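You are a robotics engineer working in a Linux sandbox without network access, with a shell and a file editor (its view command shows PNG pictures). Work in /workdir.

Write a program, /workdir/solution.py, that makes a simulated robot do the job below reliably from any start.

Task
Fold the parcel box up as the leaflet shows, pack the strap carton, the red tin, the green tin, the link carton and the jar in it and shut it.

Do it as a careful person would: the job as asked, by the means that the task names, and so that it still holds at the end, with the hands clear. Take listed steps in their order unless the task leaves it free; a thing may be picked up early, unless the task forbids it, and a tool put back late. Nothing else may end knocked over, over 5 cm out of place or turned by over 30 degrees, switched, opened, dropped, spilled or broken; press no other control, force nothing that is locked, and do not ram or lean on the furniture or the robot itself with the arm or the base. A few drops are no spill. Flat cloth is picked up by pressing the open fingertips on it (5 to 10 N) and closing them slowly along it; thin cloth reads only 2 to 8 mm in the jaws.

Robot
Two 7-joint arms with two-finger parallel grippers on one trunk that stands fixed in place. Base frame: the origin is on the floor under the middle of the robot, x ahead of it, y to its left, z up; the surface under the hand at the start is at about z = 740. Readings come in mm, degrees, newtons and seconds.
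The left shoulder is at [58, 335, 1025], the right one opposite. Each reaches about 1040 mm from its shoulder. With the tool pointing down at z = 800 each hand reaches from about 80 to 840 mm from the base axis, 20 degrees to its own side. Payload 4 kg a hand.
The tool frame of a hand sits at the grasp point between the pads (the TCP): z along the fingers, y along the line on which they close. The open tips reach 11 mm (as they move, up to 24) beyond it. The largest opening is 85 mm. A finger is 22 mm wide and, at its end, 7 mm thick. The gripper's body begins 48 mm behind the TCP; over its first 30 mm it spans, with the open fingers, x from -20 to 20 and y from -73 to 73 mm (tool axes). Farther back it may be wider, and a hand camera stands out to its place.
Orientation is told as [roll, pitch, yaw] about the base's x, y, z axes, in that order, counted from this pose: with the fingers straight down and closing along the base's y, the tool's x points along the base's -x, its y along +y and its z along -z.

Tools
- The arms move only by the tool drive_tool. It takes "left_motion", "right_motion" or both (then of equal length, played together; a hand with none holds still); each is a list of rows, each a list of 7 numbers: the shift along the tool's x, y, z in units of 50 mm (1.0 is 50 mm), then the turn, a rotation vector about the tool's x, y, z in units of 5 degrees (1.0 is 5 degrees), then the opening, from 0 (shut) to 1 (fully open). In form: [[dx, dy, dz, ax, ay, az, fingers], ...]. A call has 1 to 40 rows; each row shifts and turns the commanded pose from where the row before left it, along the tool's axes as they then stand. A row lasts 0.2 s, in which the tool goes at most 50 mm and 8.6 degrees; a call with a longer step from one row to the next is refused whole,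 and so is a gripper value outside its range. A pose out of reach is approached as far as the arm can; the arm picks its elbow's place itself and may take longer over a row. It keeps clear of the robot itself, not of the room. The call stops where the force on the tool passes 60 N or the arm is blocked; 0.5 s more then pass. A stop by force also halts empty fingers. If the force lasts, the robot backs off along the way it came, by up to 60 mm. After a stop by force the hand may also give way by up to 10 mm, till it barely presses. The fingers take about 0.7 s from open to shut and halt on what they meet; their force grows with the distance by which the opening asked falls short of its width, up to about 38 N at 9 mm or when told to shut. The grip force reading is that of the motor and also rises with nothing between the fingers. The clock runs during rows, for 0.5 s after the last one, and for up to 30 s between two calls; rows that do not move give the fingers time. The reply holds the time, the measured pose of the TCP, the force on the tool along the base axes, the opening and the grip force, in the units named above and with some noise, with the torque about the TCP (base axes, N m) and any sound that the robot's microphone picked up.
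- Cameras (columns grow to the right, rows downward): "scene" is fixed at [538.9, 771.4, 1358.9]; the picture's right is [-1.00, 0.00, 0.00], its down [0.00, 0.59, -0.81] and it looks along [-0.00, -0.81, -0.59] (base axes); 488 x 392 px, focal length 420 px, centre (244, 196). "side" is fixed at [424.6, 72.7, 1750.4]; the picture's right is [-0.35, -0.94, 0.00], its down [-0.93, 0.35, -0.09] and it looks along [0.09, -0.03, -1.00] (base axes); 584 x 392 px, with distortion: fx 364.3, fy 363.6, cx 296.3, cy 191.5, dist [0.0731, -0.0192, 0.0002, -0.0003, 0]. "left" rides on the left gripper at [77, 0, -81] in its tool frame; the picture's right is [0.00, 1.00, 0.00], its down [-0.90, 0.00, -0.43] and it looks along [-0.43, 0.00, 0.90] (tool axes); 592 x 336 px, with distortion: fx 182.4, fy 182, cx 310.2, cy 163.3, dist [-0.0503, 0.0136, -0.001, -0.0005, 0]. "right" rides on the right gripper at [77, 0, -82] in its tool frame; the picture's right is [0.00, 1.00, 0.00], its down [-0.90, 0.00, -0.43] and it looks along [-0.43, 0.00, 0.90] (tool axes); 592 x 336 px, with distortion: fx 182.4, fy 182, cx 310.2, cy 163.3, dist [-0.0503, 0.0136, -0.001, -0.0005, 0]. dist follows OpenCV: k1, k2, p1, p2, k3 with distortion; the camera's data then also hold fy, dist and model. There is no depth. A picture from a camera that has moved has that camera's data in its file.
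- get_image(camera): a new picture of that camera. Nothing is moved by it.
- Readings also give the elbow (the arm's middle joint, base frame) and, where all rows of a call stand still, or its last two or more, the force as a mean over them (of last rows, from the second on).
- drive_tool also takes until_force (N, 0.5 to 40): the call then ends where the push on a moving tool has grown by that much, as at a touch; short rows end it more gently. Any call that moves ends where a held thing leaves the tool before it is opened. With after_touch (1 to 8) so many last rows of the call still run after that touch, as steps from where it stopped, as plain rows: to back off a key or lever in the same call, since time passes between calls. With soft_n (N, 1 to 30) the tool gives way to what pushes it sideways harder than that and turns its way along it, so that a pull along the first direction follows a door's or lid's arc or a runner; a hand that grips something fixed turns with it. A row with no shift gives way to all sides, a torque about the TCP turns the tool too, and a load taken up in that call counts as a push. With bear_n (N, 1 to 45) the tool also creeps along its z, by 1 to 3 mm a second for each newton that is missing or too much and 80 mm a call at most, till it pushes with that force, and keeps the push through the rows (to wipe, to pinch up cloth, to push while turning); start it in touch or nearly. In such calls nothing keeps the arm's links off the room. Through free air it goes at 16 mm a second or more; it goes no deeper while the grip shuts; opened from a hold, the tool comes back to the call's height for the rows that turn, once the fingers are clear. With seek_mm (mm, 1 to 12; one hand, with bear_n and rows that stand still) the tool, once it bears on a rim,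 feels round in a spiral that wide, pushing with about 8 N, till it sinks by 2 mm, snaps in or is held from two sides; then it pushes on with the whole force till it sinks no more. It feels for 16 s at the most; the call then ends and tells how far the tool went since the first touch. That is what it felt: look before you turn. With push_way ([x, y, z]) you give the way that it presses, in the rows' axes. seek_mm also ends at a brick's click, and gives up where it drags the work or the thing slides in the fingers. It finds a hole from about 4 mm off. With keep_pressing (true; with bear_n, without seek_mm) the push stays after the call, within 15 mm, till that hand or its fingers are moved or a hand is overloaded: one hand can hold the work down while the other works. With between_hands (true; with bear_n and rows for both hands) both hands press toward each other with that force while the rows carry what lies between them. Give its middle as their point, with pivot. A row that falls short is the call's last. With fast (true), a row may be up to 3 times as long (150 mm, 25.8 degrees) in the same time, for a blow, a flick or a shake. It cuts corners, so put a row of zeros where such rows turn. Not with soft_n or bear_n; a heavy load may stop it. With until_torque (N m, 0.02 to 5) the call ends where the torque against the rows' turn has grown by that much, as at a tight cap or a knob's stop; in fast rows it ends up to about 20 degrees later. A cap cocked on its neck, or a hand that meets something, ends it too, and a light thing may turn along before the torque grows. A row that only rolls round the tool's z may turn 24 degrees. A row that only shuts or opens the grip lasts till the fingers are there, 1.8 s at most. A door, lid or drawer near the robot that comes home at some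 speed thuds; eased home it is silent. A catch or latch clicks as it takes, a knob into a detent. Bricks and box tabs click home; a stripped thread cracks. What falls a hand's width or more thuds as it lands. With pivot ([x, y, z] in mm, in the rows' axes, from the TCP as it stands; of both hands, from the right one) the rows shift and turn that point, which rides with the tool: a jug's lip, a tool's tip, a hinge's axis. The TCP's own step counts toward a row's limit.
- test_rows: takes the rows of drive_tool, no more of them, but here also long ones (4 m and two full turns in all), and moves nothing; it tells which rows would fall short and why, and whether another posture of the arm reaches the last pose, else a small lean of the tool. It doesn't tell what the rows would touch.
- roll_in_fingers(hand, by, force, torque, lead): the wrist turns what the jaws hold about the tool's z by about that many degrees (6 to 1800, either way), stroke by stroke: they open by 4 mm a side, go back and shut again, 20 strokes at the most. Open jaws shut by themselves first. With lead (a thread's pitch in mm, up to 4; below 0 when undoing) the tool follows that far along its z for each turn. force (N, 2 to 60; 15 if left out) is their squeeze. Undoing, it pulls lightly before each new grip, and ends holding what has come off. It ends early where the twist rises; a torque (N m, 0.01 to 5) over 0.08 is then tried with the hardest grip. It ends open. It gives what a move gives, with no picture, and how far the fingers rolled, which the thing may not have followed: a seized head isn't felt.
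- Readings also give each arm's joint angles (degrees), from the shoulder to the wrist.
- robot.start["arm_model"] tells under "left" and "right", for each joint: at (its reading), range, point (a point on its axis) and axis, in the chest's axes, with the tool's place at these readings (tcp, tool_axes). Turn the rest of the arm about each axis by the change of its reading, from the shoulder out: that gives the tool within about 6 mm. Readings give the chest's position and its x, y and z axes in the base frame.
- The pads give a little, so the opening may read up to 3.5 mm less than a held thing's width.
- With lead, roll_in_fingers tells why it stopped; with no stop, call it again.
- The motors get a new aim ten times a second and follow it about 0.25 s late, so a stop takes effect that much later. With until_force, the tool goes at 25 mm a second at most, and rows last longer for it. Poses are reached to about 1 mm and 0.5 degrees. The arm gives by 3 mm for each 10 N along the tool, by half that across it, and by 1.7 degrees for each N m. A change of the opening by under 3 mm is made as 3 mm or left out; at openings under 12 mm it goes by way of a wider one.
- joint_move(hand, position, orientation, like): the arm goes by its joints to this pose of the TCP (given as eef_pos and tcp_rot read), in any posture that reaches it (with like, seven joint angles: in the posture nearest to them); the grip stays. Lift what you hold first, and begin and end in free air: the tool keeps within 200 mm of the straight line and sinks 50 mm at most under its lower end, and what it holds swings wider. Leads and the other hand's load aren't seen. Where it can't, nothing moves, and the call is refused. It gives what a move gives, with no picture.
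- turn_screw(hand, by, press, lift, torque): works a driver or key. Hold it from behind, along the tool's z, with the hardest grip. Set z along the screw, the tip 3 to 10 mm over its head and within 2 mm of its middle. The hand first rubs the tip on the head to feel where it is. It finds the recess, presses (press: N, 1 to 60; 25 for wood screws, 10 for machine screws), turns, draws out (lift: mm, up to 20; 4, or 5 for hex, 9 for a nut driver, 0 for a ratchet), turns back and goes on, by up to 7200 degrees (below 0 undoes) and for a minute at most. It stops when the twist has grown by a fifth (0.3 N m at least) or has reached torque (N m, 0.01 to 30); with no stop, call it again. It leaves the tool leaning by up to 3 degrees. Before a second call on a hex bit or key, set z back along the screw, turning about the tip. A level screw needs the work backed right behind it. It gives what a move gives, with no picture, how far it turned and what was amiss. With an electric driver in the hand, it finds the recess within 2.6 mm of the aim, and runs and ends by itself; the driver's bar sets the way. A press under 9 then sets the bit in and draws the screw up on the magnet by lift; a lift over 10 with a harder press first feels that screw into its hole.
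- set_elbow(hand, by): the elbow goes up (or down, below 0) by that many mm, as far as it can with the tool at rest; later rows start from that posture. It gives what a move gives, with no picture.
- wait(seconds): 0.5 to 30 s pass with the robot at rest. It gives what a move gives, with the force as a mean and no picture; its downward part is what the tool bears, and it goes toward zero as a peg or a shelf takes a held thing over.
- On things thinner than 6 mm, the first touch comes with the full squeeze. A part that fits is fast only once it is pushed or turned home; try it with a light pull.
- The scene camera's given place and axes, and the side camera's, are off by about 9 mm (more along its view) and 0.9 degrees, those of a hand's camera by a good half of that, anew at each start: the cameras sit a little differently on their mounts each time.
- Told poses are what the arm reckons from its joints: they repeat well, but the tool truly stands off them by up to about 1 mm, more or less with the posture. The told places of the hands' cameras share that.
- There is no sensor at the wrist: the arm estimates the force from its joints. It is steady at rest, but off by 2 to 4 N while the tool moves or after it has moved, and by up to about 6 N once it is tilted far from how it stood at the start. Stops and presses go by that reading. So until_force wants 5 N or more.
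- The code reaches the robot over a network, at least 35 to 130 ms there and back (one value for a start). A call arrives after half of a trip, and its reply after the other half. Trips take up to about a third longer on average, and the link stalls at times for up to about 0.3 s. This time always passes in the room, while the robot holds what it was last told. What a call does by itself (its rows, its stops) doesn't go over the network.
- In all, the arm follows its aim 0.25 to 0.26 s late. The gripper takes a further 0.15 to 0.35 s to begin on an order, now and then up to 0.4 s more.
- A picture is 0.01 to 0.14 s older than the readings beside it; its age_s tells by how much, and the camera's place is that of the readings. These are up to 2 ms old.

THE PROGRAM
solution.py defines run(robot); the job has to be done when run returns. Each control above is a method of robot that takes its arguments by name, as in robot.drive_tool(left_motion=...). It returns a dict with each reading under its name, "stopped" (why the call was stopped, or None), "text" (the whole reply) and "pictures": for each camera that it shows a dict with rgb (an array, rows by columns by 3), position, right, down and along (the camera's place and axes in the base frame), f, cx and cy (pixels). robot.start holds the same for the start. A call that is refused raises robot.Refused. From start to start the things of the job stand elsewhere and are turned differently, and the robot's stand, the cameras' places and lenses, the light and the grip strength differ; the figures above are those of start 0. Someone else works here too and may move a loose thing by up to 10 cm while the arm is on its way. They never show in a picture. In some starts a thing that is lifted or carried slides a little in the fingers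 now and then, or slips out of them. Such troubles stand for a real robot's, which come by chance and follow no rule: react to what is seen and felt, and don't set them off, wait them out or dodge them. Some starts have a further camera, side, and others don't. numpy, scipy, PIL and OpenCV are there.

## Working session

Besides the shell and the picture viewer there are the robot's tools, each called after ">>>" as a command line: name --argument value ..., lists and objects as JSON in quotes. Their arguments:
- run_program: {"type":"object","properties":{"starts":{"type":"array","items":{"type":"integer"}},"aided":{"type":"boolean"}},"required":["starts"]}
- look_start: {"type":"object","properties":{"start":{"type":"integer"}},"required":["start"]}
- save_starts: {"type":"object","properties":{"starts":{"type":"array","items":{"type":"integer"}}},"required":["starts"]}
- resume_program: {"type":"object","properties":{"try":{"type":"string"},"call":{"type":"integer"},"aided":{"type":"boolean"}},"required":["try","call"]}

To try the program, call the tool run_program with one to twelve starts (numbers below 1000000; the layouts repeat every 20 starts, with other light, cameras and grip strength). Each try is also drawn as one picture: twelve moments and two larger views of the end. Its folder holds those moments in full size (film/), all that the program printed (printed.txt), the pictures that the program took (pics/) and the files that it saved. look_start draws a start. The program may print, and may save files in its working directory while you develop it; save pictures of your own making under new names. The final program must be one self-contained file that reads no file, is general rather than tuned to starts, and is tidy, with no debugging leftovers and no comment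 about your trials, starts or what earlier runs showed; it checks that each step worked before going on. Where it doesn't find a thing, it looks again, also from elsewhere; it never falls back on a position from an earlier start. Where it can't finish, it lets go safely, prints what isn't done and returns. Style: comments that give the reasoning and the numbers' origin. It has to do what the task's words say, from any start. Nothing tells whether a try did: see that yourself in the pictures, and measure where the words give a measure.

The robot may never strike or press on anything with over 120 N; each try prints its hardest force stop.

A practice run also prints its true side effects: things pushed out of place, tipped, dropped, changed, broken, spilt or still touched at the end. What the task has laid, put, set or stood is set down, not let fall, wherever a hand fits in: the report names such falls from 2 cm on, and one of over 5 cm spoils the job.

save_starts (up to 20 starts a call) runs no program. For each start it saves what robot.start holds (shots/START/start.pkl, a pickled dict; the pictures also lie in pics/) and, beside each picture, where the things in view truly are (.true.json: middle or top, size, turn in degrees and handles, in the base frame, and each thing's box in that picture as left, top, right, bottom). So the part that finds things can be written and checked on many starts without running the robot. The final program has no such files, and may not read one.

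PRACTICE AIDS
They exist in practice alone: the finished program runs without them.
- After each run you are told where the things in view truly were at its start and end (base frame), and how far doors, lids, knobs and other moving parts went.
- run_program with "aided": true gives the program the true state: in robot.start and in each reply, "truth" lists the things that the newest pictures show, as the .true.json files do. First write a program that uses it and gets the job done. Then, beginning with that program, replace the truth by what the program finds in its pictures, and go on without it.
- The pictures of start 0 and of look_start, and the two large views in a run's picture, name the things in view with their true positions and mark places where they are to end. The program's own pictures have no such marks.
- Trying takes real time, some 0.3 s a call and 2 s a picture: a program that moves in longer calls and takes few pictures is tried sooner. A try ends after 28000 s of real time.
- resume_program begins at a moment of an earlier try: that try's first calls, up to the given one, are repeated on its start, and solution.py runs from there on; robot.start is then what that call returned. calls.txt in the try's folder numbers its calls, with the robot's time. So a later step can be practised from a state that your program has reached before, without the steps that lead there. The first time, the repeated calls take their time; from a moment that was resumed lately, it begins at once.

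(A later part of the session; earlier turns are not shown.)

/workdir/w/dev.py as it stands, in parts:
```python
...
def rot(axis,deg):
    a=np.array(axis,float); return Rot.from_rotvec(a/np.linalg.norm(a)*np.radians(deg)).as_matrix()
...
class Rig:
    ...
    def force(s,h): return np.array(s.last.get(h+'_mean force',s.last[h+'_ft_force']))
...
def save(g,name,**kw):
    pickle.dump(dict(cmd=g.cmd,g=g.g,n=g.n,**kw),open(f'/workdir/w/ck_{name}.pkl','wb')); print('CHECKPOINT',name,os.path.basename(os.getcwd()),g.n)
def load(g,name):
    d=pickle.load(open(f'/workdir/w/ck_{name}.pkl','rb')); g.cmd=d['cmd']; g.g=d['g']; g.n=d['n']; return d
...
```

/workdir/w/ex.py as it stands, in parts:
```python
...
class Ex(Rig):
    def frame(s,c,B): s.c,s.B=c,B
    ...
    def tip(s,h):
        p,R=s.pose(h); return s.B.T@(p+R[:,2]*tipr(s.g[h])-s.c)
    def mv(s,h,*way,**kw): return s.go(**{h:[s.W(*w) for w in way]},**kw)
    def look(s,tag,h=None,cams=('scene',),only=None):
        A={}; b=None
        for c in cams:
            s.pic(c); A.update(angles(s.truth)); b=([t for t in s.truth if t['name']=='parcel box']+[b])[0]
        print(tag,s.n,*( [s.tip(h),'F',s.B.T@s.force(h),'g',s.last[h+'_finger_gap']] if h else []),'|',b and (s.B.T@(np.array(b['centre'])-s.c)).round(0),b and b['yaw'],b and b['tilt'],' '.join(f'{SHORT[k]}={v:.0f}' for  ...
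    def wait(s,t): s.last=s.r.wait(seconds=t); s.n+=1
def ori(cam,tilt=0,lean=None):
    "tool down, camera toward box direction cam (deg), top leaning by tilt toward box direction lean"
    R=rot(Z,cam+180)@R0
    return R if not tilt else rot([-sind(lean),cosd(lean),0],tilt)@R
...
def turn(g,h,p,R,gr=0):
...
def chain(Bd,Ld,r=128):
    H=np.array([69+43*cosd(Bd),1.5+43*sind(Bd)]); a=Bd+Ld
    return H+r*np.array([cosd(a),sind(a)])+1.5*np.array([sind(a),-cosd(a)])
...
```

```bash
cd /workdir; cat w/ex.py
```

```text
from dev import *
sind=lambda a:np.sin(np.radians(a)); cosd=lambda a:np.cos(np.radians(a))
def tipr(g):
    # four-bar: 57 mm link, pad half-gap = 42.6 g
    y=42.6*g+9.6; return 24.1-(np.sqrt(66.6**2-9.6**2)-np.sqrt(66.6**2-y*y))*13.1/(np.sqrt(66.6**2-9.6**2)-np.sqrt(66.6**2-52.2**2))
SHORT={'left side':'Ls','right side':'Rs','left front ear':'Lf','left back ear':'Lb','right front ear':'Rf','right back ear':'Rb','front wall':'F','wall top':'T','inner wall':'I','back wall':'B','lid':'Lid','lid flap':'Flap','left lid wing':'Lw','right lid wing':'Rw'}
class Ex(Rig):
    def frame(s,c,B): s.c,s.B=c,B
    def W(s,p,R,g=0): 
        R=s.B@R; return (s.c+s.B@np.array(p,float)-R[:,2]*tipr(g),R,g)
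    def tip(s,h):
        p,R=s.pose(h); return s.B.T@(p+R[:,2]*tipr(s.g[h])-s.c)
    def mv(s,h,*way,**kw): return s.go(**{h:[s.W(*w) for w in way]},**kw)
    def look(s,tag,h=None,cams=('scene',),only=None):
        A={}; b=None
        for c in cams:
            s.pic(c); A.update(angles(s.truth)); b=([t for t in s.truth if t['name']=='parcel box']+[b])[0]
        print(tag,s.n,*( [s.tip(h),'F',s.B.T@s.force(h),'g',s.last[h+'_finger_gap']] if h else []),'|',b and (s.B.T@(np.array(b['centre'])-s.c)).round(0),b and b['yaw'],b and b['tilt'],' '.join(f'{SHORT[k]}={v:.0f}' for k,v in A.items() if abs(v)>1 and (only is None or SHORT[k] in only)))
    def wait(s,t): s.last=s.r.wait(seconds=t); s.n+=1
def ori(cam,tilt=0,lean=None):
    "tool down, camera toward box direction cam (deg), top leaning by tilt toward box direction lean"
    R=rot(Z,cam+180)@R0
    return R if not tilt else rot([-sind(lean),cosd(lean),0],tilt)@R
HAND={-1:'left',1:'right'}
def out(s): return 0 if s>0 else 180
def up(g,h,z=120):
    p,R=g.cmd[h]; g.go(**{h:[(np.array([p[0],p[1],740+z+24]),R)]})
def turn(g,h,p,R,gr=0):
    "go to a pose by the yaw winding that suits the hand"
    p,R,_=g.W(p,R,gr); p0,R1=g.cmd[h]
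    def yaw(R):
        y=np.degrees(np.arctan2(R[1,1],R[0,1]))-90
        return (y+45)%360-45 if h=='left' else -((-y+45)%360-45)
    a,b=yaw(R1),yaw(R); n=int(abs(b-a)//90)+1
    T0=R1@(rot(Z,a)@R0).T; T1=R@(rot(Z,b)@R0).T; S=Slerp([0,1],Rot.from_matrix([T0,T1]))
    g.go(**{h:[(p0+(p-p0)*k/n,S(k/n).as_matrix()@rot(Z,a+(b-a)*k/n)@R0,gr) for k in range(1,n+1)]})
def hold(g,h,p,R,f,gr=0):
    p=np.array([*p,3.]); low=11*abs(R[2,0])+(7+42*gr)*abs(R[2,1])
    g.mv(h,(p+Z*70,R,gr),(p+Z*(low+4),R,gr)); g.mv(h,(p+Z*(low-f/3.0),R,gr),step=3,still=1)
def side(g,s,over=147):
    w,h=HAND[s],HAND[-s]
    RW=ori(out(s),1.5,out(-s)); RH=ori(out(s),25,out(-s))
    turn(g,w,(s*170,0,120),RW); turn(g,h,(-s*45,0,120),RH,.6)
    hold(g,h,(-s*45,0),RH,40,.6)
    g.mv(w,((s*166,0,6),RW)); g.mv(w,((s*164,0,-2.5),RW),step=3,still=1); g.look('down',w,())
    g.mv(w,((s*148,0,-2.5),RW),step=4,still=1); g.look('pre',w,())
    r=30.6
    g.mv(w,*[((s*(117.5+r*cosd(b)),0,.3+(r+5)*sind(b)+min(b/3,2)),RW) for b in range(4,49,4)],step=4)
    g.mv(w,((s*150,0,42),RW),((s*168,0,30),RW),((s*168,0,6),RW),step=12); g.look('lifted',w,(h,))
    g.mv(w,((s*158,0,8),RW),((s*148,0,19),RW),((s*133,0,25),RW),((s*110,0,26),RW),((s*97,0,24),RW),step=5)
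    g.mv(w,((s*90,0,19),RW),((s*88,0,16),RW),step=3); g.wait(7); g.look('over',w,(h,))
    g.mv(w,((s*100,0,30),RW),((s*125,0,45),RW),step=8); g.look('rest',w,(h,))

def ear(g,s,e,over=145):
    w,h=HAND[s],HAND[-s]
    flip=180 if e*g.B[0,1]<0 else 0
    def at(a,r=36,z=8):
        u=np.array([-s*sind(a),e*cosd(a)]); n=np.array([s*cosd(a),e*sind(a)])
        return ((*(np.array([s*106.5,e*65.7])+u*r+n*12.5),z),ori(np.degrees(np.arctan2(n[1],n[0]))+flip))
    p,R=at(0); turn(g,w,(s*135,e*102,70),R)
    g.mv(w,((s*135,e*102,8),R))
    for a0,a1 in ((0,45),(45,90),(90,120),(120,over)):
        g.mv(w,*[at(a) for a in np.linspace(a0,a1,5)],step=8); g.look(f'ear {a1}',w,(h,))
    g.wait(6)
    g.mv(w,*[at(a) for a in np.linspace(over,70,6)],step=12); g.mv(w,at(70,z=65)); g.look('ear rest',w,(h,))
def front1(g):
    w,h='right','left'; RW=ori(0,1.5,90); RH=ori(-30,30,150)
    turn(g,h,(-15,45,130),RH,0); hold(g,h,(-15,45),RH,35,0)
    turn(g,w,(0,-175,120),RW)
    o=('F','T','I','Ls','Rs','Lf','Rf')
    g.mv(w,((0,-172,6),RW)); g.mv(w,((0,-170,-2.5),RW),step=3,still=1)
    g.mv(w,((0,-159.5,-2.5),RW),step=4,still=1); g.look('pre',w,(h,),o)
    r=83.5; a0=0
    for a in (5,10,16,24,32):
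        g.mv(w,*[((0,-76-r*cosd(b),.3+(r+3)*sind(b)),RW) for b in np.linspace(a0,a,3)[1:]],step=4); g.look(a,w,(h,),o); a0=a
    for y,z in ((-135,52),(-120,58),(-100,62),(-85,62),(-70,62),(-55,58)):
        g.mv(w,((0,y,z),RW),step=6); g.look(y,w,(h,),o)
def hold(g,h,p,R,f,gr=0,bias=(0,0)):
    p=np.array([*p,3.]); low=11*abs(R[2,0])+(7+42*gr)*abs(R[2,1])
    g.mv(h,(p+Z*70,R,gr),(p+Z*(low+4),R,gr)); g.mv(h,(p+Z*(low-f/3.0*.7),R,gr),(p+Z*(low-f/3.0)+[*bias,0],R,gr),step=3,still=1)
def gait(edge,d,Rb,hh,ww,pre,lift=9,drop=5,sg=1):
    "waypoints that bring the pad's face under an edge"
    d=np.array([*d,0.]); e=sg*np.cross(Z,d); edge=np.array([*edge,0.])
    psi=np.degrees(3.5/(2*ww)); rho=np.degrees(np.arcsin(drop/(2*ww)))
    def at(corner,P,yaw,roll):
        M=rot(Z,-sg*yaw)@rot(d,sg*roll); return (P-M@(d*hh+e*ww*corner),M@Rb)
    A=edge+e*ww; Bc=edge-e*ww
    return [at(1,A-d*5+Z*6,psi,0),at(1,A-d*4-Z*2.5,psi,0),at(1,A+d*pre-Z*2.5,psi,0),at(1,A+d*pre+Z*lift,psi,0),at(1,A+d*pre+Z*lift,psi,rho),at(1,A+d*pre+Z*lift,0,rho),
            at(-1,Bc+d*pre+Z*(lift-drop),-psi*.7,rho),at(-1,Bc+d*pre+Z*(lift-drop),-psi*.7,0),at(-1,Bc+d*pre+Z*(lift-drop),0,0)]
def front1(g):
    w,h='right','left'; RW=ori(0,1.5,90); RH=ori(-30,30,150)
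    turn(g,h,(-15,45,130),RH,0); hold(g,h,(-15,45),RH,40,0,(0,-3))
    turn(g,w,(0,-175,120),RW)
    o=('F','T','I','Ls','Rs','Lf','Rf')
    for i,p in enumerate(gait((0,-159.7),(0,1),RW,7,11,7,lift=11)):
        g.mv(w,p,step=4 if i else 40,turn=4,still=1)
        if i>1: g.look(f'gait{i}',w,(h,),o)
    r=83.5; a0=7
    for a in (12,18,24,32,40):
        g.mv(w,*[((0,-76-r*cosd(b),-4.5+(r+3)*sind(b)),RW) for b in np.linspace(a0,a,3)[1:]],step=4); g.look(a,w,(h,),o); a0=a
    for y,z in ((-120,58),(-100,62),(-85,62),(-70,62),(-55,58)):
        g.mv(w,((0,y,z),RW),step=6); g.look(y,w,(h,),o)

def front2(g):
    w,h='right','left'; RW=ori(0,1.5,90); RH=ori(-30,30,150)
    turn(g,h,(-15,45,130),RH,0); hold(g,h,(-15,45),RH,40,0,(0,-3))
    turn(g,w,(0,-175,120),RW)
    o=('F','T','I','Ls','Rs','Lf','Rf')
    g.mv(w,((0,-174,6),RW)); g.mv(w,((0,-172,-2.5),RW),step=3,still=1)
    g.mv(w,((0,-151,-2.5),RW),step=4,still=1); g.look('pre',w,(h,),o)
    g.mv(w,((0,-150,12),RW),step=4,still=1); g.look('12',w,(h,),o)
    g.mv(w,((0,-146,26),RW),step=4,still=1); g.look('26',w,(h,),o)
    g.mv(w,((0,-139,38),RW),step=4,still=1); g.look('38',w,(h,),o)
    g.mv(w,((0,-165,30),RW),((0,-176,15),RW),((0,-174,2),RW),step=8); g.look('rest',w,(h,),o)
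    for y,z in ((-160,2),(-148,14),(-135,30),(-120,44),(-100,56),(-85,60),(-70,62),(-55,60),(-45,54)):
        g.mv(w,((0,y,z),RW),step=5); g.look(y,w,(h,),o)

def front3(g):
    w,h='right','left'; RW=ori(0,1.5,90); RH=ori(-30,30,150)
    turn(g,h,(-15,45,130),RH,0); hold(g,h,(-15,45),RH,40,0,(0,-5))
    def P(y,z,gap=46): return ((0,y-gap/2,z),RW,gap/85.3)   # y: pad face of the inner finger
    turn(g,w,(0,-200,120),RW,46/85.3)
    o=('F','T','I','Ls','Rs','Lf','Rf')
    g.mv(w,P(-174,6)); g.mv(w,P(-172,-2.5),step=3,still=1)
    g.mv(w,P(-152,-2.5),step=4,still=1); g.look('pre',w,(h,),o)
    for y,z,gap in ((-150,16,46),(-142,34,46),(-120,36,46),(-100,36,46),(-76,38,46),(-72,50,46),(-55,53,46),(-42,50,46),(-40,38,46),(-41,32,30),(-50,20,21),(-58,12,13),(-63,12,5)):
        g.mv(w,P(y,z,gap),step=4,still=2 if gap<46 else 0); g.look((y,z),w,(h,),o)

def front4(g):
    w,h='right','left'; RW=ori(0,1.5,90); RH=ori(-30,30,150)
    turn(g,h,(-15,45,130),RH,0); hold(g,h,(-15,45),RH,40,0,(0,-5))
    def P(y,z,gap=0): return ((0,y-gap/2,z),RW,gap/85.3)   # y: pad face of the inner finger
    turn(g,w,(0,-175,120),RW,0)
    o=('F','T','I','Ls','Rs','Lf','Rf')
    g.mv(w,P(-174,6)); g.mv(w,P(-172,-2.5),step=3,still=1)
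    g.mv(w,P(-151,-2.5),P(-150,12),P(-146,26),P(-139,36),step=4); g.look('up',w,(h,),o)
    for y,z,gap in ((-120,36,0),(-100,36,0),(-76,38,0),(-72,50,0),(-55,53,0),(-42,50,0),(-40,48,46),(-40,38,46),(-41,32,30),(-50,20,21),(-58,12,13),(-63,12,5)):
        g.mv(w,P(y,z,gap),step=4,still=2 if gap else 0); g.look((y,z),w,(h,),o)

def front5(g):
    w,h='right','left'; RW=ori(0,1.5,90); RH=ori(-30,30,150)
    turn(g,h,(-15,45,130),RH,0); hold(g,h,(-15,45),RH,40,0,(0,-5))
    def P(y,z,gap=0): return ((0,y-gap/2,z),RW,gap/85.3)   # y: pad face of the inner finger
    turn(g,w,(0,-175,120),RW,0)
    o=('F','T','I','Ls','Rs','Lf','Rf')
    g.mv(w,P(-174,6)); g.mv(w,P(-172,-2.5),step=3,still=1)
    g.mv(w,P(-151,-2.5),P(-150,12),P(-146,26),P(-139,36),step=4); g.look('up',w,(h,),o)
    g.mv(w,P(-165,30),P(-176,15),P(-174,0),step=8); g.look('rest',w,(h,),o)
    def A(b): return P(-69-88*cosd(b)-7+8,1.5+88*sind(b)-5-b/9)
    b0=0
    for b in (15,30,45,60,75):
        g.mv(w,*[A(a) for a in np.linspace(max(b0,3),b,4)],step=5); g.look(b,w,(h,),o); b0=b
    for y,z,gap in ((-75,77,0),(-55,74,0),(-42,62,0),(-41,60,46),(-38,46,46),(-38,38,46),(-41,30,30),(-50,20,21),(-58,12,13),(-63,12,5)):
        g.mv(w,P(y,z,gap),step=4,still=2 if gap else 0); g.look((y,z),w,(h,),o)

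def front6(g):
    w,h='right','left'; RW=ori(-90,1.5,90); RH=ori(-30,30,150)
    turn(g,h,(-15,52,130),RH,0); hold(g,h,(-15,52),RH,40,0,(0,-8))
    def P(y,z): return ((0,y-11,z),RW,0)   # y: the pushing face
    turn(g,w,(0,-178,120),RW,0)
    o=('F','T','I','Ls','Rs','Lf','Rf')
    g.mv(w,P(-167,6)); g.mv(w,P(-165,-2.5),step=3,still=1)
    g.mv(w,P(-146,-2.5),P(-145,12),P(-141,26),P(-134,36),step=4); g.look('up',w,(h,),o)
    g.mv(w,P(-158,30),P(-169,15),P(-167,0),step=8); g.look('rest',w,(h,),o)
    def A(b): return P(-69-88*cosd(b)+7,1.5+88*sind(b)-5-b/9)
    b0=0
    for b in (30,75):
        g.mv(w,*[A(a) for a in np.linspace(max(b0,3),b,7)],step=5); g.look(b,w,(h,),o); b0=b
    for y,z in ((-68,77),(-48,74),(-35,62),(-28,46),(-22,38),(-18,30),(-19,20),(-27,12),(-34,8),(-40,7),(-46,7)):
        g.mv(w,P(y,z),step=4); g.look((y,z),w,(h,),o)
    g.mv(w,P(-25,10),P(-10,60),step=6); g.look('rest',w,(h,),o)

def square(g):
    R={s:ori(out(s),0,0) for s in (-1,1)}
    for s in (-1,1): turn(g,HAND[s],(s*140,0,100),R[s])
    for x,z,st in ((135,30,30),(117,30,4),(135,30,8),(140,120,30)):
        g.go(**{HAND[s]:[g.W((s*x,0,z),R[s])] for s in (-1,1)},step=st,still=2)
    g.look('square',None,('scene','side'))
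def front7(g):
    w,h='right','left'; RW=ori(-90,1.5,90); RH=ori(-30,30,150)
    turn(g,h,(-15,52,130),RH,0); hold(g,h,(-15,52),RH,40,0,(0,-8))
    def P(y,z): return ((0,y-11,z),RW,0)   # y: the pushing face
    turn(g,w,(0,-178,120),RW,0)
    o=('F','T','I','Ls','Rs','Lf','Rf')
    g.mv(w,P(-167,6)); g.mv(w,P(-165,-2.5),step=3,still=1)
    g.mv(w,P(-146,-2.5),P(-145,12),P(-141,26),P(-135,34),step=4)
    g.mv(w,P(-158,30),P(-169,15),P(-167,0),step=8); g.look('rest',w,(h,),o)
    def A(b): return P(-69-88*cosd(b)+7,1.5+88*sind(b)-5-b/9)
    g.mv(w,*[A(a) for a in np.linspace(3,75,13)],P(-68,77),P(-50,74),step=5); g.look('up',w,(h,),o)
    save(g,'up',c=g.c,B=g.B)
    for y,z in ((-37,62),(-28,46),(-22,38),(-18,30),(-19,20),(-27,12),(-34,8),(-40,7),(-46,7)):
        g.mv(w,P(y,z),step=4); g.look((y,z),w,(h,),o)
    g.mv(w,P(-25,10),P(-10,60),step=6); g.look('rest',w,(h,),o)

def front8(g):
    w,h='right','left'; RW=ori(0,1.5,90); RH=ori(-30,30,150)
    turn(g,h,(-15,52,130),RH,0); hold(g,h,(-15,52),RH,40,0,(0,-10))
    def P(y,z): return ((0,y-7,z),RW,0)   # y: the pushing face
    def Q(y,z,t):
        R=ori(0,t,90); return (np.array([0,y,z])+R[:,1]*np.sign(R[1,1])*7,R,0)
    turn(g,w,(0,-178,120),RW,0)
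    o=('F','T','I','Ls','Rs','Lf','Rf')
    g.mv(w,P(-167,6)); g.mv(w,P(-165,-2.5),step=3,still=1)
    g.mv(w,P(-145,-2.5),P(-144,12),P(-140,26),P(-134,34),step=4)
    g.mv(w,P(-158,30),P(-169,15),P(-167,0),step=8); g.look('rest',w,(h,),o)
    def A(b): return P(-69-88*cosd(b)+7,1.5+88*sind(b)-6-b/40)
    g.mv(w,*[A(a) for a in np.linspace(4,75,13)],P(-66,82),P(-48,79),step=5); g.look('up',w,(h,),o)
    g.mv(w,P(-32,65),step=4); g.look('60',w,(h,),o)
    for y,z,t in ((-37,46,1.5),(-35,30,4),(-40,19,8),(-48,14,12)):
        g.mv(w,Q(y,z,t),step=4); g.look((y,z),w,(h,),o)
    p,R=g.cmd[h]; g.go(**{h:[(p+g.B[:,1]*14,R)]},step=4)
    for y,z,t in ((-54,14,12),(-60,15,12),(-66,15,12),(-72,15,12)):
        p,R=g.cmd[h]; g.go(**{h:[(p+g.B[:,1]*2,R)],w:[g.W(*Q(y,z,t))]},step=3); g.look((y,z),w,(h,),o); print(g.B.T@g.force(h))
    g.mv(w,Q(-45,15,12),P(-20,70),step=6); g.look('rest',w,(h,),o)

def P(y,z): return ((0,y-7,z),ori(0,1.5,90),0)   # y: the pushing face
def Q(y,z,t):
    R=ori(0,t,90); return (np.array([0,y,z])+R[:,1]*np.sign(R[1,1])*7,R,0)
o=('F','T','I','Ls','Rs','Lf','Rf')
def front9(g):
    w,h='right','left'; RW=ori(0,1.5,90); RH=ori(-30,30,150)
    turn(g,h,(-15,52,130),RH,0); hold(g,h,(-15,52),RH,40,0,(0,-10))
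    turn(g,w,(0,-178,120),RW,0)
    g.mv(w,P(-167,6)); g.mv(w,P(-165,-2.5),step=3,still=1)
    g.mv(w,P(-145,-2.5),P(-144,12),P(-140,26),P(-134,34),step=4)
    g.mv(w,P(-158,30),P(-169,15),P(-167,0),step=8)
    def A(b): return P(-69-88*cosd(b)+7,1.5+88*sind(b)-6-b/40)
    g.mv(w,*[A(a) for a in np.linspace(4,75,13)],P(-66,82),P(-48,79),P(-32,65),Q(-37,46,1.5),Q(-34,30,4),step=5); g.look('up',w,(h,),o)
    save(g,'rolled',c=g.c,B=g.B)
def latch(g):
    w,h='right','left'
    p,R=g.cmd[h]; g.go(**{h:[(p+g.B[:,1]*14+R[:,2]*7,R)]},step=4)
    for y,z,t in ((-36,16,8),(-42,8,12),(-48,5,12)):
        g.mv(w,Q(y,z,t),step=4); g.look((y,z),w,(h,),o)
    for y,z,t in ((-56,7,12),(-63,10,12),(-70,13,12),(-77,15,12),(-84,15,12)):
        p,R=g.cmd[h]; g.go(**{h:[(p+g.B[:,1]*3,R)],w:[g.W(*Q(y,z,t))]},step=3); g.look((y,z),w,(h,),o); print(g.B.T@g.force(h))
    g.mv(w,Q(-45,15,12),P(-20,70),step=6); g.look('rest',w,(h,),o)

def pinch(g):
    w,h='right','left'
    def Q2(y,z,t,l):
        R=rot(Y,l)@ori(0,t,90); return (np.array([0,y,z+11*sind(l)])+R[:,1]*np.sign(R[1,1])*7,R,0)
    g.mv(w,Q2(-37,18,8,6),Q2(-45,12,12,12),step=4); g.look('246',w,(h,),o)
    p,R=g.cmd[h]; g.go(**{h:[(p+g.B[:,1]*10-R[:,2]*14,R),(p-g.B[:,0]*60+Z*120,R)]},step=20)
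    RP=ori(180,12,180); turn(g,h,(-65,-55,110),RP,.6); g.look('there',h,(h,),o)
    g.mv(h,((-62,-56,50),RP,.6),((-62,-56,8),RP,.6),step=10); g.look('down',h,(h,),o)
    g.mv(h,((-62,-58,8),RP,.35),step=3,still=2); g.look('.35',h,(h,),o)
    g.mv(h,((-62,-62,8),RP,.15),step=3,still=3); g.look('.15',h,(h,),o)
    g.mv(h,((-62,-65,8),RP,0),step=3,still=5); g.look('0',h,(h,),o); print(g.last['left_finger_force'])
    g.mv(w,Q2(-30,14,12,12),Q2(-20,80,12,12),step=8); g.look('w off',h,(h,),o)
    save(g,'pinched',c=g.c,B=g.B)
    g.mv(h,((-62,-60,8),RP,.6),step=3,still=5); g.mv(h,((-62,-60,90),RP,.6)); g.look('open',h,(h,),o)

def pinch(g):
    w,h='right','left'
    def Q2(y,z,t,l):
        R=rot(Y,l)@ori(0,t,90); return (np.array([0,y,z+11*sind(l)])+R[:,1]*np.sign(R[1,1])*7,R,0)
    g.mv(w,Q2(-36,20,8,12),step=4); g.look('220',w,(h,),o)
    p,R=g.cmd[h]; g.go(**{h:[(p+g.B[:,1]*8-R[:,2]*14,R),(p-g.B[:,0]*60+Z*120,R)]},step=20)
    RP=ori(180,12,180); turn(g,h,(-65,-55,110),RP,.8)
    g.mv(h,((-62,-55,50),RP,.8),((-62,-55,11),RP,.8),step=10); g.look('down',h,(h,),o)
    g.mv(h,((-62,-56,11),RP,.45),((-62,-58,11),RP,.3),((-62,-62,11),RP,.15),((-62,-65,11),RP,0),step=1,still=3); g.look('0',h,(h,),o); print(g.last['left_finger_force'])
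    g.mv(w,Q2(-20,80,8,12),step=8)
    for z in (6,2,-2):
        g.mv(h,((-62,-65,z),RP,0),step=2,still=2); g.look(z,h,(h,),o)
    g.mv(h,((-62,-65,9),RP,0),step=4,still=2)
    save(g,'pinched',c=g.c,B=g.B)
    g.mv(h,((-62,-65,9),RP,.6),step=3,still=5); g.mv(h,((-62,-60,90),RP,.6)); g.look('open',h,(h,),o)

def seat(g):
    w,h='right','left'
    RP=ori(180,12,180); RW=ori(0,10,0)
    g.mv(h,((-62,-65,5),RP,0),step=4)
    g.mv(w,((30,-64,75),RW),((30,-64,52),RW),step=10)
    for z in (46,42,38,35):
        g.mv(w,((30,-64,z),RW),step=2,still=2); g.look(z,w,(h,),o); print(g.last['text'][-200:] if z==38 else '')
    g.mv(w,((40,-64,90),RW),step=10)
    g.mv(h,((-62,-65,5),RP,.6),step=3,still=5); g.mv(h,((-62,-60,90),RP,.6)); g.look('open',h,(h,),o)
    save(g,'front',c=g.c,B=g.B)

def seat2(g):
    w,h='right','left'
    g.c=g.c+g.B@[2,4,0]
    RW=ori(0,0,0)
    g.mv(h,((-160,-60,110),ori(180,12,180),.6))
    g.mv(w,((0,-63,75),RW),((0,-63,52),RW),step=10)
    for z in (43,40,37,34,31):
        g.mv(w,((0,-63,z),RW),step=2,still=2); g.look(z,w,(h,),o)
    g.mv(w,((0,-64,90),RW),step=10); g.look('open',h,(h,),o)
    save(g,'front2',c=g.c,B=g.B)

def refit(g):
    g.pic('scene'); T={t['name']:t for t in g.truth}; g.pic('side'); T.update({t['name']:t for t in g.truth}); b=T['parcel box']
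    g.frame(np.array([*b['centre'][:2],740.]),rot(Z,b['yaw'])); print('refit',g.c,b['yaw'])
def drag(g,dy):
    w='right'; R=ori(0); turn(g,w,(0,-65,90),R,.5)
    g.mv(w,((0,-65,20),R,.5),step=10); g.mv(w,((0,-65.5,20),R,0),still=4)
    g.mv(w,((0,-65.5+dy,20),R,0),step=10); g.mv(w,((0,-65.5+dy,20),R,.5),still=4); g.mv(w,((0,-65+dy,110),R,.5))
def crease(g,w,h,hinge,nd,r,over,pre,wait=7,o=None,flip=0):
    n=np.array([cosd(nd),sind(nd)]); R=ori(nd+flip,1.5,nd+180); k=r/43
    def at(u,z): return ((*(np.array(hinge)+n*(u+11)),z),R,0)
    turn(g,w,at(r+8,120)[0],R)
    g.mv(w,at(r+7,6)); g.mv(w,at(r+5,-2.5),step=3,still=1)
    g.mv(w,at(r-pre,-2.5),step=4,still=1); g.look('pre',w,(h,),o)
    g.mv(w,*[at(r*cosd(b)-pre*(1-b/150),.3+(r-7)*sind(b)+min(b/3,2)) for b in range(4,49,4)],step=4); g.look('arc',w,(h,),o)
    g.mv(w,at(r-8,r),at(r+8,r*.7),at(r+8,5),step=12); g.look('lifted',w,(h,),o)
    rho=.72*r
    g.mv(w,at(r-2,6),at(30.5*k,17*k),at(15.5*k,25*k),*[at(rho*cosd(a)+1.5*sind(a)-3*sind(a),1.5+rho*sind(a)+1.5*cosd(a)) for a in np.linspace(90,over,6)],step=4)
    if wait: g.wait(wait)
    g.look('over',w,(h,),o)
    g.mv(w,at(0,r),at(20,r+15),at(20,110),step=10); g.look('rest',w,(h,),o)
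def wing(g,s,over):
    w,h=HAND[s],HAND[-s]; RH=ori(out(s),25,out(-s))
    turn(g,h,(-s*30,185,120),RH,.6); hold(g,h,(-s*30,185),RH,40,.6,(s*5,0))
    crease(g,w,h,(s*102,189),out(s),35,over,13,o=('Lw','Rw','Lid','B'))
    up(g,h)
def flap(g,over):
    w,h='right','left'; RH=ori(30,30,210)
    turn(g,h,(0,170,120),RH,0); hold(g,h,(0,170),RH,42,0,(0,10))
    crease(g,w,h,(0,240),90,35,over,18,o=('Flap','Lid','B'))
    up(g,h)

def flap(g,over):
    w,h='right','left'; RH=ori(180,22,270)
    turn(g,w,(150,250,130),ori(90),0)
    turn(g,h,(0,150,120),RH,0); hold(g,h,(0,150),RH,42,0,(0,2))
    crease(g,w,h,(0,240),90,35,over,18,o=('Flap','Lid','B'))
    up(g,h)
def chain(Bd,Ld,r=128):
    H=np.array([69+43*cosd(Bd),1.5+43*sind(Bd)]); a=Bd+Ld
    return H+r*np.array([cosd(a),sind(a)])+1.5*np.array([sind(a),-cosd(a)])
def close(g):
    w,h='right','left'; RH=ori(180,20,180); R=ori(90,1.5,270); o=('Flap','Lid','B','Lw','Rw','Ls','Rs')
    turn(g,h,(-108,-35,130),RH,0); g.mv(h,((-108,-35,52),RH)); g.mv(h,((-108,-35,36),RH),step=3,still=1); g.look('hold',h,(h,),o)
    def at(p,dy=0,dz=0): return ((0,p[0]+11+dy,p[1]+dz),R,0)
    g.mv(w,at((252,60)),at((250,6))); g.mv(w,at((248,-1)),at((233,-1)),step=4,still=1); g.look('pre',w,(h,),o)
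    for Bd,Ld in ((8,5),(20,8),(45,8),(70,8),(88,8)):
        g.mv(w,at(chain(Bd,Ld),-5,-6),step=8); g.look((Bd,Ld),w,(h,),o)
    for Bd,Ld in ((88,30),(86,50),(82,68)):
        g.mv(w,at(chain(Bd,Ld,118)),step=8); g.look((Bd,Ld),w,(h,),o)
    g.mv(h,((-115,-35,60),RH),((-170,-35,100),RH),step=20); save(g,'ajar',c=g.c,B=g.B)
    for Bd,Ld in ((80,80),(80,90),(84,94),(90,93)):
        g.mv(w,at(chain(Bd,Ld,118)),step=4); g.look((Bd,Ld),w,(h,),o)
    g.wait(5); g.mv(w,at((-49,120)),step=5); g.look('off',w,(h,),o); g.wait(10); g.look('later',w,(h,'side'),o)

def close(g):
    w,h='right','left'; RH=ori(180,20,180); R=ori(90,1.5,270); o=('Flap','Lid','B','Lw','Rw')
    turn(g,h,(-108,-35,130),RH,0); g.mv(h,((-108,-35,52),RH)); g.mv(h,((-108,-35,36),RH),step=3,still=1)
    def sw(a,p,gr): M=rot(X,a); return ([0,69,1.5]+M@(np.array(p)-[0,69,1.5]),M@ori(0,3,270),gr)
    turn(g,w,*sw(0,(0,239,100),.4)); g.mv(w,sw(0,(0,239,14),.4),step=15); g.mv(w,sw(0,(0,239,14),0),still=4)
    g.mv(w,*[sw(a,(0,239,14),0) for a in range(5,51,5)],step=10); g.look('50',w,('scene',),o)
    g.mv(w,sw(50,(0,239,14),.4),still=4); g.mv(w,sw(50,(0,245,70),.4),step=10); g.look('rel',w,('scene',),o)
    def at(p,dy=0,dz=0): return ((0,p[0]+11+dy,p[1]+dz),R,0)
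    turn(g,w,*at((250,180))); g.mv(w,at((250,12)))
    for Bd,Ld in ((10,0),(20,3),(30,5),(50,8),(70,8),(88,8)):
        g.mv(w,at(chain(Bd,Ld),-4,-12),step=8); g.look((Bd,Ld),w,('scene','side'),o)
    for Bd,Ld in ((88,30),(86,50),(82,68)):
        g.mv(w,at(chain(Bd,Ld,118)),step=8); g.look((Bd,Ld),w,('scene','side'),o)
    g.mv(h,((-115,-35,60),RH),((-170,-35,100),RH),step=20); save(g,'ajar',c=g.c,B=g.B)
    for Bd,Ld in ((80,80),(80,90),(84,94),(90,93)):
        g.mv(w,at(chain(Bd,Ld,118)),step=4); g.look((Bd,Ld),w,('scene','side'),o)
    g.wait(5); g.mv(w,at((-49,120)),step=5); g.look('off',w,('scene','side'),o); g.wait(10); g.look('later',w,('scene','side'),o)
```

```bash
cd /workdir; ls runs | tail -5; ls runs/032*; ls start0/pics; cat runs/032*/printed.txt | tail -30
```

```text
028_start17
029_start17
030_start17
031_start17
032_start17
calls.txt
film
film.png
pics
printed.txt
solution.py
000_left.json
000_left.png
000_right.json
000_right.png
000_scene.json
000_scene.png
000_side.json
000_side.png
50 239 [ -0.5 169.1 140.4] F [-3.2  0.1 -1. ] g 3.3 | [0. 0. 2.] -95.0 0 Flap=90 Lid=12 Lw=92 Rw=94
rel 242 [ -0.4 130.7 180.6] F [-0.8  1.   2.3] g 34.0 | [1. 0. 2.] -95.0 0 B=10 Lid=-2 Flap=91
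(10, 0) 247 [  2.1 249.5  20.2] F [3.1 4.6 2.8] g 0.0 | [ 1. -1.  2.] -95.0 0 Flap=91 Lid=-2 Lw=92 Rw=94
(20, 3) 250 [  2.3 238.8  55.3] F [3.2 5.7 3.7] g 0.0 | [ 1. -1.  2.] -95.0 0 Flap=91 Lid=3 Lw=92 Rw=94
(30, 5) 253 [  1.3 222.3  86.1] F [2.5 2.1 3.2] g 0.0 | [ 1. -2.  2.] -95.0 0 Flap=91 Lid=7 Lw=92 Rw=94
(50, 8) 256 [ -0.9 172.7 131.3] F [1.4 0.5 0.1] g 0.0 | [ 1. -2.  2.] -96.0 0 Flap=91 Lid=12 Lw=92 Rw=94
(70, 8) 259 [ -0.8 119.2 156.3] F [0.4 1.8 0.8] g 0.0 | [ 1. -2.  2.] -96.0 0 Flap=91 Lid=11 Lw=92 Rw=94
(88, 8) 262 [ -0.6  66.1 161.5] F [-0.2 -0.6  0. ] g 0.0 | [ 1. -3.  2.] -96.0 0 Flap=91 Lid=10 Lw=92 Rw=94
(88, 30) 265 [ -0.5  27.9 150.7] F [-0.6  1.6  1.2] g 0.0 | [ 2. -3.  2.] -96.0 0 Flap=91 Lw=92 Lid=25 Rw=94
(86, 50) 268 [ -0.5  -1.  128.9] F [-0.4  0.3  2. ] g 0.0 | [ 2. -3.  2.] -96.0 0 Flap=91 Lw=92 Lid=43 Rw=94
(82, 68) 271 [ -0.5 -16.2 106.2] F [ 2.1 -0.8  2. ] g 0.0 | [ 2. -3.  2.] -96.0 0 Lw=92 Flap=91 Lid=57 Rw=94
CHECKPOINT ajar 032_start17 272
(80, 80) 275 [ -0.4 -22.8  87.2] F [ 0.4 -0.5  1.9] g 0.0 | [ 2. -5.  1.] -96.0 0 Flap=91 Lid=67 Lw=92 Rw=94 B=91
(80, 90) 278 [ -1.2 -26.   74.9] F [ 1.5  1.4 18.3] g 0.0 | [ 2. -5.  1.] -96.0 0 Lid=74 Flap=91 Lw=92 Rw=94 B=90
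(84, 94) 281 [ -1.1 -23.2  73.8] F [ 2.1 11.1 46.9] g 0.0 | [ 2. -5.  1.] -96.0 0 Lid=78 Flap=86 Lw=92 Rw=94 B=86
  TXT ['stops so far: 1, the hardest at 63 N', 'stopped in row 3 (right hand): the force on the tool passed its limit at 63 N (the readings are from after the stop); the commanded pose is now the measured one']
(90, 93) 284 [ -1.1 -23.1  74.2] F [-1.1 -3.1  5. ] g 0.0 | [ 2. -7.  1.] -96.0 0 Lid=77 Flap=87 Lw=92 B=87 Rw=94
  TXT ['stops so far: 1, the hardest at 63 N']
off 288 [  0.1 -37.6 119. ] F [-0.4 -0.1  1.1] g 0.0 | [  2. -59.   1.] -96.0 0 Flap=87 Lid=60 Lw=92 Rw=94 B=74
later 291 [  0.2 -37.5 118.8] F [-0.5 -0.2  1.1] g 0.0 | [  2. -59.   1.] -96.0 0 Flap=87 Lid=60 Lw=92 Rw=94 B=74
```

View /workdir/start0/pics/000_scene.png

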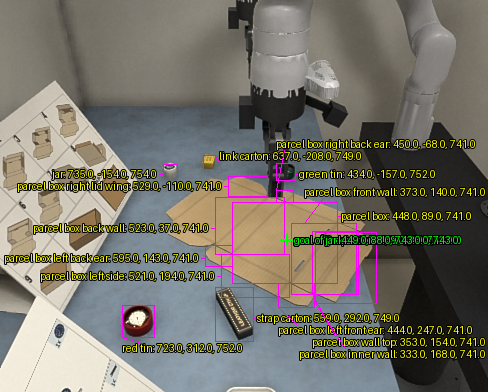

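View /workdir/start0/pics/000_right.png

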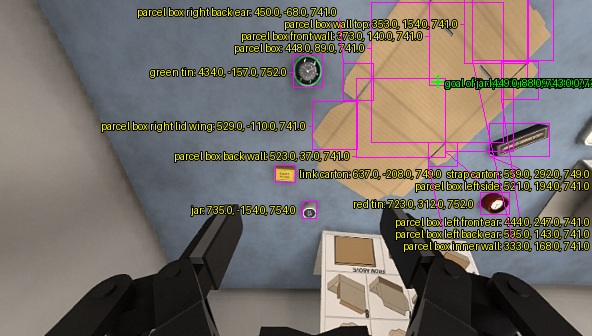

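```bash
cd /workdir; python3 - <<'E'
import json
T=json.load(open('shots/17/pics/000_scene.true.json'))
for t in (T if isinstance(T,list) else T['things'])[:30]: print({k:v for k,v in t.items() if k!='box'})
E
cat >> w/ex.py <<'E'

def shutA(g):
    w,h='right','left'; R=ori(90,1.5,270); o=('Flap','Lid','B','Lw','Rw','Lb','Rb'); cams=('scene','side')
    def at(y,z): return ((0,y+11,z),R,0)
    g.look('start',w,cams,o)
    g.mv(w,at(-10,125),at(10,150),step=4); g.look('rel',w,cams,o)
    g.wait(5); g.look('rel5',w,cams,o)
E
cat > solution.py <<'E'
import sys; sys.path.insert(0,'/workdir/w')
from ex import *
def run(robot):
    g=Ex(robot); d=load(g,'ajar'); g.frame(d['c'],d['B'])
    shutA(g)
E
```

```text
{'name': 'parcel box', 'centre': [428.0, 11.0, 741.0], 'size': [213.0, 138.0, 3.0], 'yaw': -94.0, 'tilt': 0, 'foot_top_z': [740.0, 743.0]}
{'name': 'strap carton', 'centre': [389.0, 269.0, 749.0], 'size': [100.0, 28.0, 19.0], 'yaw': -45.0, 'tilt': 0, 'foot_top_z': [740.0, 759.0]}
{'name': 'parcel box inside', 'top': [430.0, 10.0, 743.0], 'size': [186.0, 101.0], 'yaw': -94.0}
{'name': 'red tin', 'centre': [250.0, 263.0, 752.0], 'size': [51.0, 51.0, 24.0], 'yaw': -135.0, 'tilt': 0, 'foot_top_z': [740.0, 764.0]}
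{'name': 'green tin', 'centre': [291.0, -189.0, 752.0], 'size': [51.0, 51.0, 24.0], 'yaw': 27.0, 'tilt': 0, 'foot_top_z': [740.0, 764.0]}
{'name': 'link carton', 'centre': [473.0, -269.0, 749.0], 'size': [42.0, 28.0, 19.0], 'yaw': -45.0, 'tilt': 0, 'foot_top_z': [740.0, 759.0]}
{'name': 'jar', 'centre': [443.0, -204.0, 754.0], 'size': [33.0, 33.0, 28.0], 'yaw': -139.0, 'tilt': 0, 'foot_top_z': [740.0, 768.0]}
{'name': 'parcel box right back ear', 'centre': [510.0, -123.0, 741.0], 'handles': [[528.0, -120.0, 741.0]], 'moves': 'turns', 'axis': [-0.07, -1.0, 0.0], 'pivot': [485.0, -122.0, 741.0], 'now': 0.0, 'shut_open': [90.0, 0.0]}
{'name': 'parcel box left back ear', 'centre': [526.0, 132.0, 741.0], 'handles': [[544.0, 122.0, 741.0]], 'moves': 'turns', 'axis': [-0.07, -1.0, 0.0], 'pivot': [502.0, 135.0, 741.0], 'now': 0.0, 'shut_open': [90.0, 0.0]}
{'name': 'parcel box right side', 'centre': [420.0, -117.0, 741.0], 'moves': 'turns', 'axis': [-1.0, 0.07, 0.0], 'pivot': [421.0, -96.0, 741.0], 'now': 0.0, 'shut_open': [90.0, 0.0]}
{'name': 'parcel box left side', 'centre': [436.0, 138.0, 741.0], 'moves': 'turns', 'axis': [1.0, -0.07, 0.0], 'pivot': [435.0, 117.0, 741.0], 'now': 0.0, 'shut_open': [90.0, 0.0]}
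{'name': 'parcel box right lid wing', 'centre': [599.0, -119.0, 741.0], 'handles': [[608.0, -130.0, 741.0]], 'moves': 'turns', 'axis': [-1.0, 0.07, 0.0], 'pivot': [597.0, -103.0, 741.0], 'now': 0.0, 'shut_open': [90.0, 0.0]}
{'name': 'parcel box left lid wing', 'centre': [614.0, 117.0, 741.0], 'handles': [[625.0, 127.0, 741.0]], 'moves': 'turns', 'axis': [1.0, -0.07, 0.0], 'pivot': [611.0, 101.0, 741.0], 'now': 0.0, 'shut_open': [90.0, 0.0]}
{'name': 'parcel box right front ear', 'centre': [327.0, -111.0, 741.0], 'handles': [[307.0, -106.0, 741.0]], 'moves': 'turns', 'axis': [0.07, 1.0, 0.0], 'pivot': [354.0, -114.0, 741.0], 'now': -0.0, 'shut_open': [90.0, 0.0]}
{'name': 'parcel box left front ear', 'centre': [344.0, 144.0, 741.0], 'handles': [[322.0, 137.0, 741.0]], 'moves': 'turns', 'axis': [0.07, 1.0, 0.0], 'pivot': [371.0, 143.0, 741.0], 'now': -0.0, 'shut_open': [90.0, 0.0]}
{'name': 'parcel box back wall', 'centre': [519.0, 5.0, 741.0], 'moves': 'turns', 'axis': [-0.07, -1.0, 0.0], 'pivot': [497.0, 6.0, 741.0], 'now': -0.0, 'shut_open': [90.0, 0.0]}
```

>>> resume_program --try "runs/032_start17" --call 272 --aided true

```text
start 17: the program ran to its end; ended at 491 s after 8 calls; force stops 0; side effects: post lid is still touched; picture: runs/033_start17/film.png
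truly, at the start (base frame, mm): parcel box middle [428.0, 11.0, 741.0], turned -94.0 degrees; strap carton middle [389.0, 269.0, 749.0], turned -45.0 degrees; parcel box inside top [430.0, 10.0, 743.0], turned -94.0 degrees; red tin middle [250.0, 263.0, 752.0], turned -135.0 degrees; green tin middle [291.0, -189.0, 752.0], turned 27.0 degrees; link carton middle [473.0, -269.0, 749.0], turned -45.0 degrees; jar middle [443.0, -204.0, 754.0], turned -139.0 degrees; parcel box right back ear middle [510.0, -123.0, 741.0], turned to 0.0 degrees (shut 90.0, open 0.0); parcel box left back ear middle [526.0, 132.0, 741.0], turned to 0.0 degrees (shut 90.0, open 0.0); parcel box right side middle [420.0, -117.0, 741.0], turned to 0.0 degrees (shut 90.0, open 0.0); parcel box left side middle [436.0, 138.0, 741.0], turned to 0.0 degrees (shut 90.0, open 0.0); parcel box right lid wing middle [599.0, -119.0, 741.0], turned to 0.0 degrees (shut 90.0, open 0.0); parcel box left lid wing middle [614.0, 117.0, 741.0], turned to 0.0 degrees (shut 90.0, open 0.0); parcel box right front ear middle [327.0, -111.0, 741.0], turned to -0.0 degrees (shut 90.0, open 0.0); parcel box left front ear middle [344.0, 144.0, 741.0], turned to -0.0 degrees (shut 90.0, open 0.0); parcel box back wall middle [519.0, 5.0, 741.0], turned to -0.0 degrees (shut 90.0, open 0.0)
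truly, at the end (base frame, mm): parcel box middle [283.0, 18.0, 741.0], turned -93.0 degrees; strap carton middle [389.0, 269.0, 749.0], turned -45.0 degrees; parcel box inside top [285.0, 18.0, 743.0], turned -93.0 degrees; red tin middle [250.0, 263.0, 752.0], turned -135.0 degrees; green tin middle [291.0, -189.0, 752.0], turned 27.0 degrees; link carton middle [473.0, -269.0, 749.0], turned -45.0 degrees; jar middle [443.0, -204.0, 754.0], turned -139.0 degrees; parcel box lid flap middle [369.0, 13.0, 905.0], turned to 91.3 degrees (shut 90.0, open 0.0); parcel box lid middle [381.0, 12.0, 841.0], turned to 30.6 degrees (shut 90.0, open 0.0); parcel box left lid wing middle [371.0, 114.0, 845.0], turned to 92.4 degrees (shut 90.0, open 0.0); parcel box right lid wing middle [359.0, -88.0, 845.0], turned to 94.5 degrees (shut 90.0, open 0.0); parcel box left side middle [289.0, 124.0, 763.0], turned to 88.9 degrees (shut 90.0, open 0.0); parcel box left back ear middle [355.0, 96.0, 763.0], turned to 86.4 degrees (shut 90.0, open 0.0); parcel box back wall middle [364.0, 13.0, 759.0], turned to 55.2 degrees (shut 90.0, open 0.0); parcel box right back ear middle [345.0, -69.0, 763.0], turned to 86.4 degrees (shut 90.0, open 0.0); parcel box right side middle [277.0, -89.0, 763.0], turned to 89.0 degrees (shut 90.0, open 0.0)
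truly, parts that move: parcel box right back ear turns from 90 (shut) to 0 (open) degrees: 0 at the start, 0 to 86.4 on the way, 86.4 at the end; parcel box left back ear turns from 90 (shut) to 0 (open) degrees: 0 at the start, 0 to 90.1 on the way, 86.4 at the end; parcel box right side turns from 90 (shut) to 0 (open) degrees: 0 at the start, 0 to 89 on the way, 89 at the end; parcel box left side turns from 90 (shut) to 0 (open) degrees: 0 at the start, 0 to 89 on the way, 88.9 at the end; parcel box right lid wing turns from 90 (shut) to 0 (open) degrees: 0 at the start, 0 to 94.5 on the way, 94.5 at the end; parcel box left lid wing turns from 90 (shut) to 0 (open) degrees: 0 at the start, 0 to 92.5 on the way, 92.4 at the end; parcel box right front ear turns from 90 (shut) to 0 (open) degrees: -0 at the start, -0 to 89.5 on the way, 89.5 at the end; parcel box left front ear turns from 90 (shut) to 0 (open) degrees: -0 at the start, -0 to -0 on the way, -0 at the end
start 274 [ -0.7 -15.3 106.2] F [ 1.6 -0.9  2. ] g 0.0 | [ 2. -4.  1.] -96.0 0 Flap=91 Lid=56 Lw=92 Rw=94 B=91
rel 277 [ -0.9  21.1 150.8] F [ 2.  -3.4  2.6] g 0.0 | [  2. -95.   1.] -93.0 0 Flap=91 Lid=31 Lw=92 Rw=94 Lb=86 B=55 Rb=86
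rel5 280 [ -0.9  21.1 150.6] F [ 2.  -3.3  2.7] g 0.0 | [  2. -95.   1.] -93.0 0 Flap=91 Lid=31 Lw=92 Rw=94 Lb=86 B=55 Rb=86
```

```bash
cd /workdir; cat >> w/ex.py <<'E'

def close(g):
    w,h='right','left'; RH=rot(Y,-10)@ori(180,25,270); R=ori(90,1.5,270); o=('Flap','Lid','B','Lw','Rw','Lb','Rb','Ls','Rs'); cams=('scene','side')
    yh=-67+6.3
    turn(g,h,(-70,yh,130),RH,0); g.mv(h,((-70,yh,58),RH)); g.mv(h,((-70,yh,43),RH),step=3,still=1); g.look('hold',h,cams,o)
    def sw(a,p,gr): M=rot(X,a); return ([0,69,1.5]+M@(np.array(p)-[0,69,1.5]),M@ori(0,3,270),gr)
    turn(g,w,*sw(0,(0,239,100),.4)); g.mv(w,sw(0,(0,239,14),.4),step=15); g.mv(w,sw(0,(0,239,14),0),still=4)
    g.mv(w,*[sw(a,(0,239,14),0) for a in range(5,51,5)],step=10)
    g.mv(w,sw(50,(0,239,14),.4),still=4); g.mv(w,sw(50,(0,245,70),.4),step=10)
    def at(p,dy=0,dz=0): return ((20,p[0]+11+dy,p[1]+dz),R,0)
    turn(g,w,*at((250,180))); g.mv(w,at((250,12)))
    g.mv(w,*[at(chain(Bd,Ld),-4,-12) for Bd,Ld in ((10,0),(20,3),(30,5),(50,8),(70,8),(88,8))],step=8)
    g.mv(w,*[at(chain(Bd,Ld,118)) for Bd,Ld in ((88,30),(86,50),(82,68))],step=8); g.look('ajar',w,cams,o)
    save(g,'ajar',c=g.c,B=g.B)
    for y,z in ((-20,90),(-24,78),(-26,70),(-27,64)):
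        g.mv(w,at((y-11,z)),step=4); g.look((y,z),w,cams,o); print('   h',g.tip(h),g.B.T@g.force(h))
    g.mv(h,((-72,yh-15,52),RH),((-110,yh-50,100),RH),step=8)
    for y,z in ((-28,56),(-28,48),(-28,42)):
        g.mv(w,at((y-11,z)),step=4); g.look((y,z),w,cams,o)
    save(g,'down',c=g.c,B=g.B)
    g.wait(7)
    for z in (48,56,70,100): g.mv(w,at((-39,z)),step=4); g.look(z,w,cams,o)
E
cat > solution.py <<'E'
import sys; sys.path.insert(0,'/workdir/w')
from ex import *
def run(robot):
    g=Ex(robot); d=load(g,'flap'); g.frame(d['c'],d['B'])
    close(g)
E
```

```text
(no output)
```

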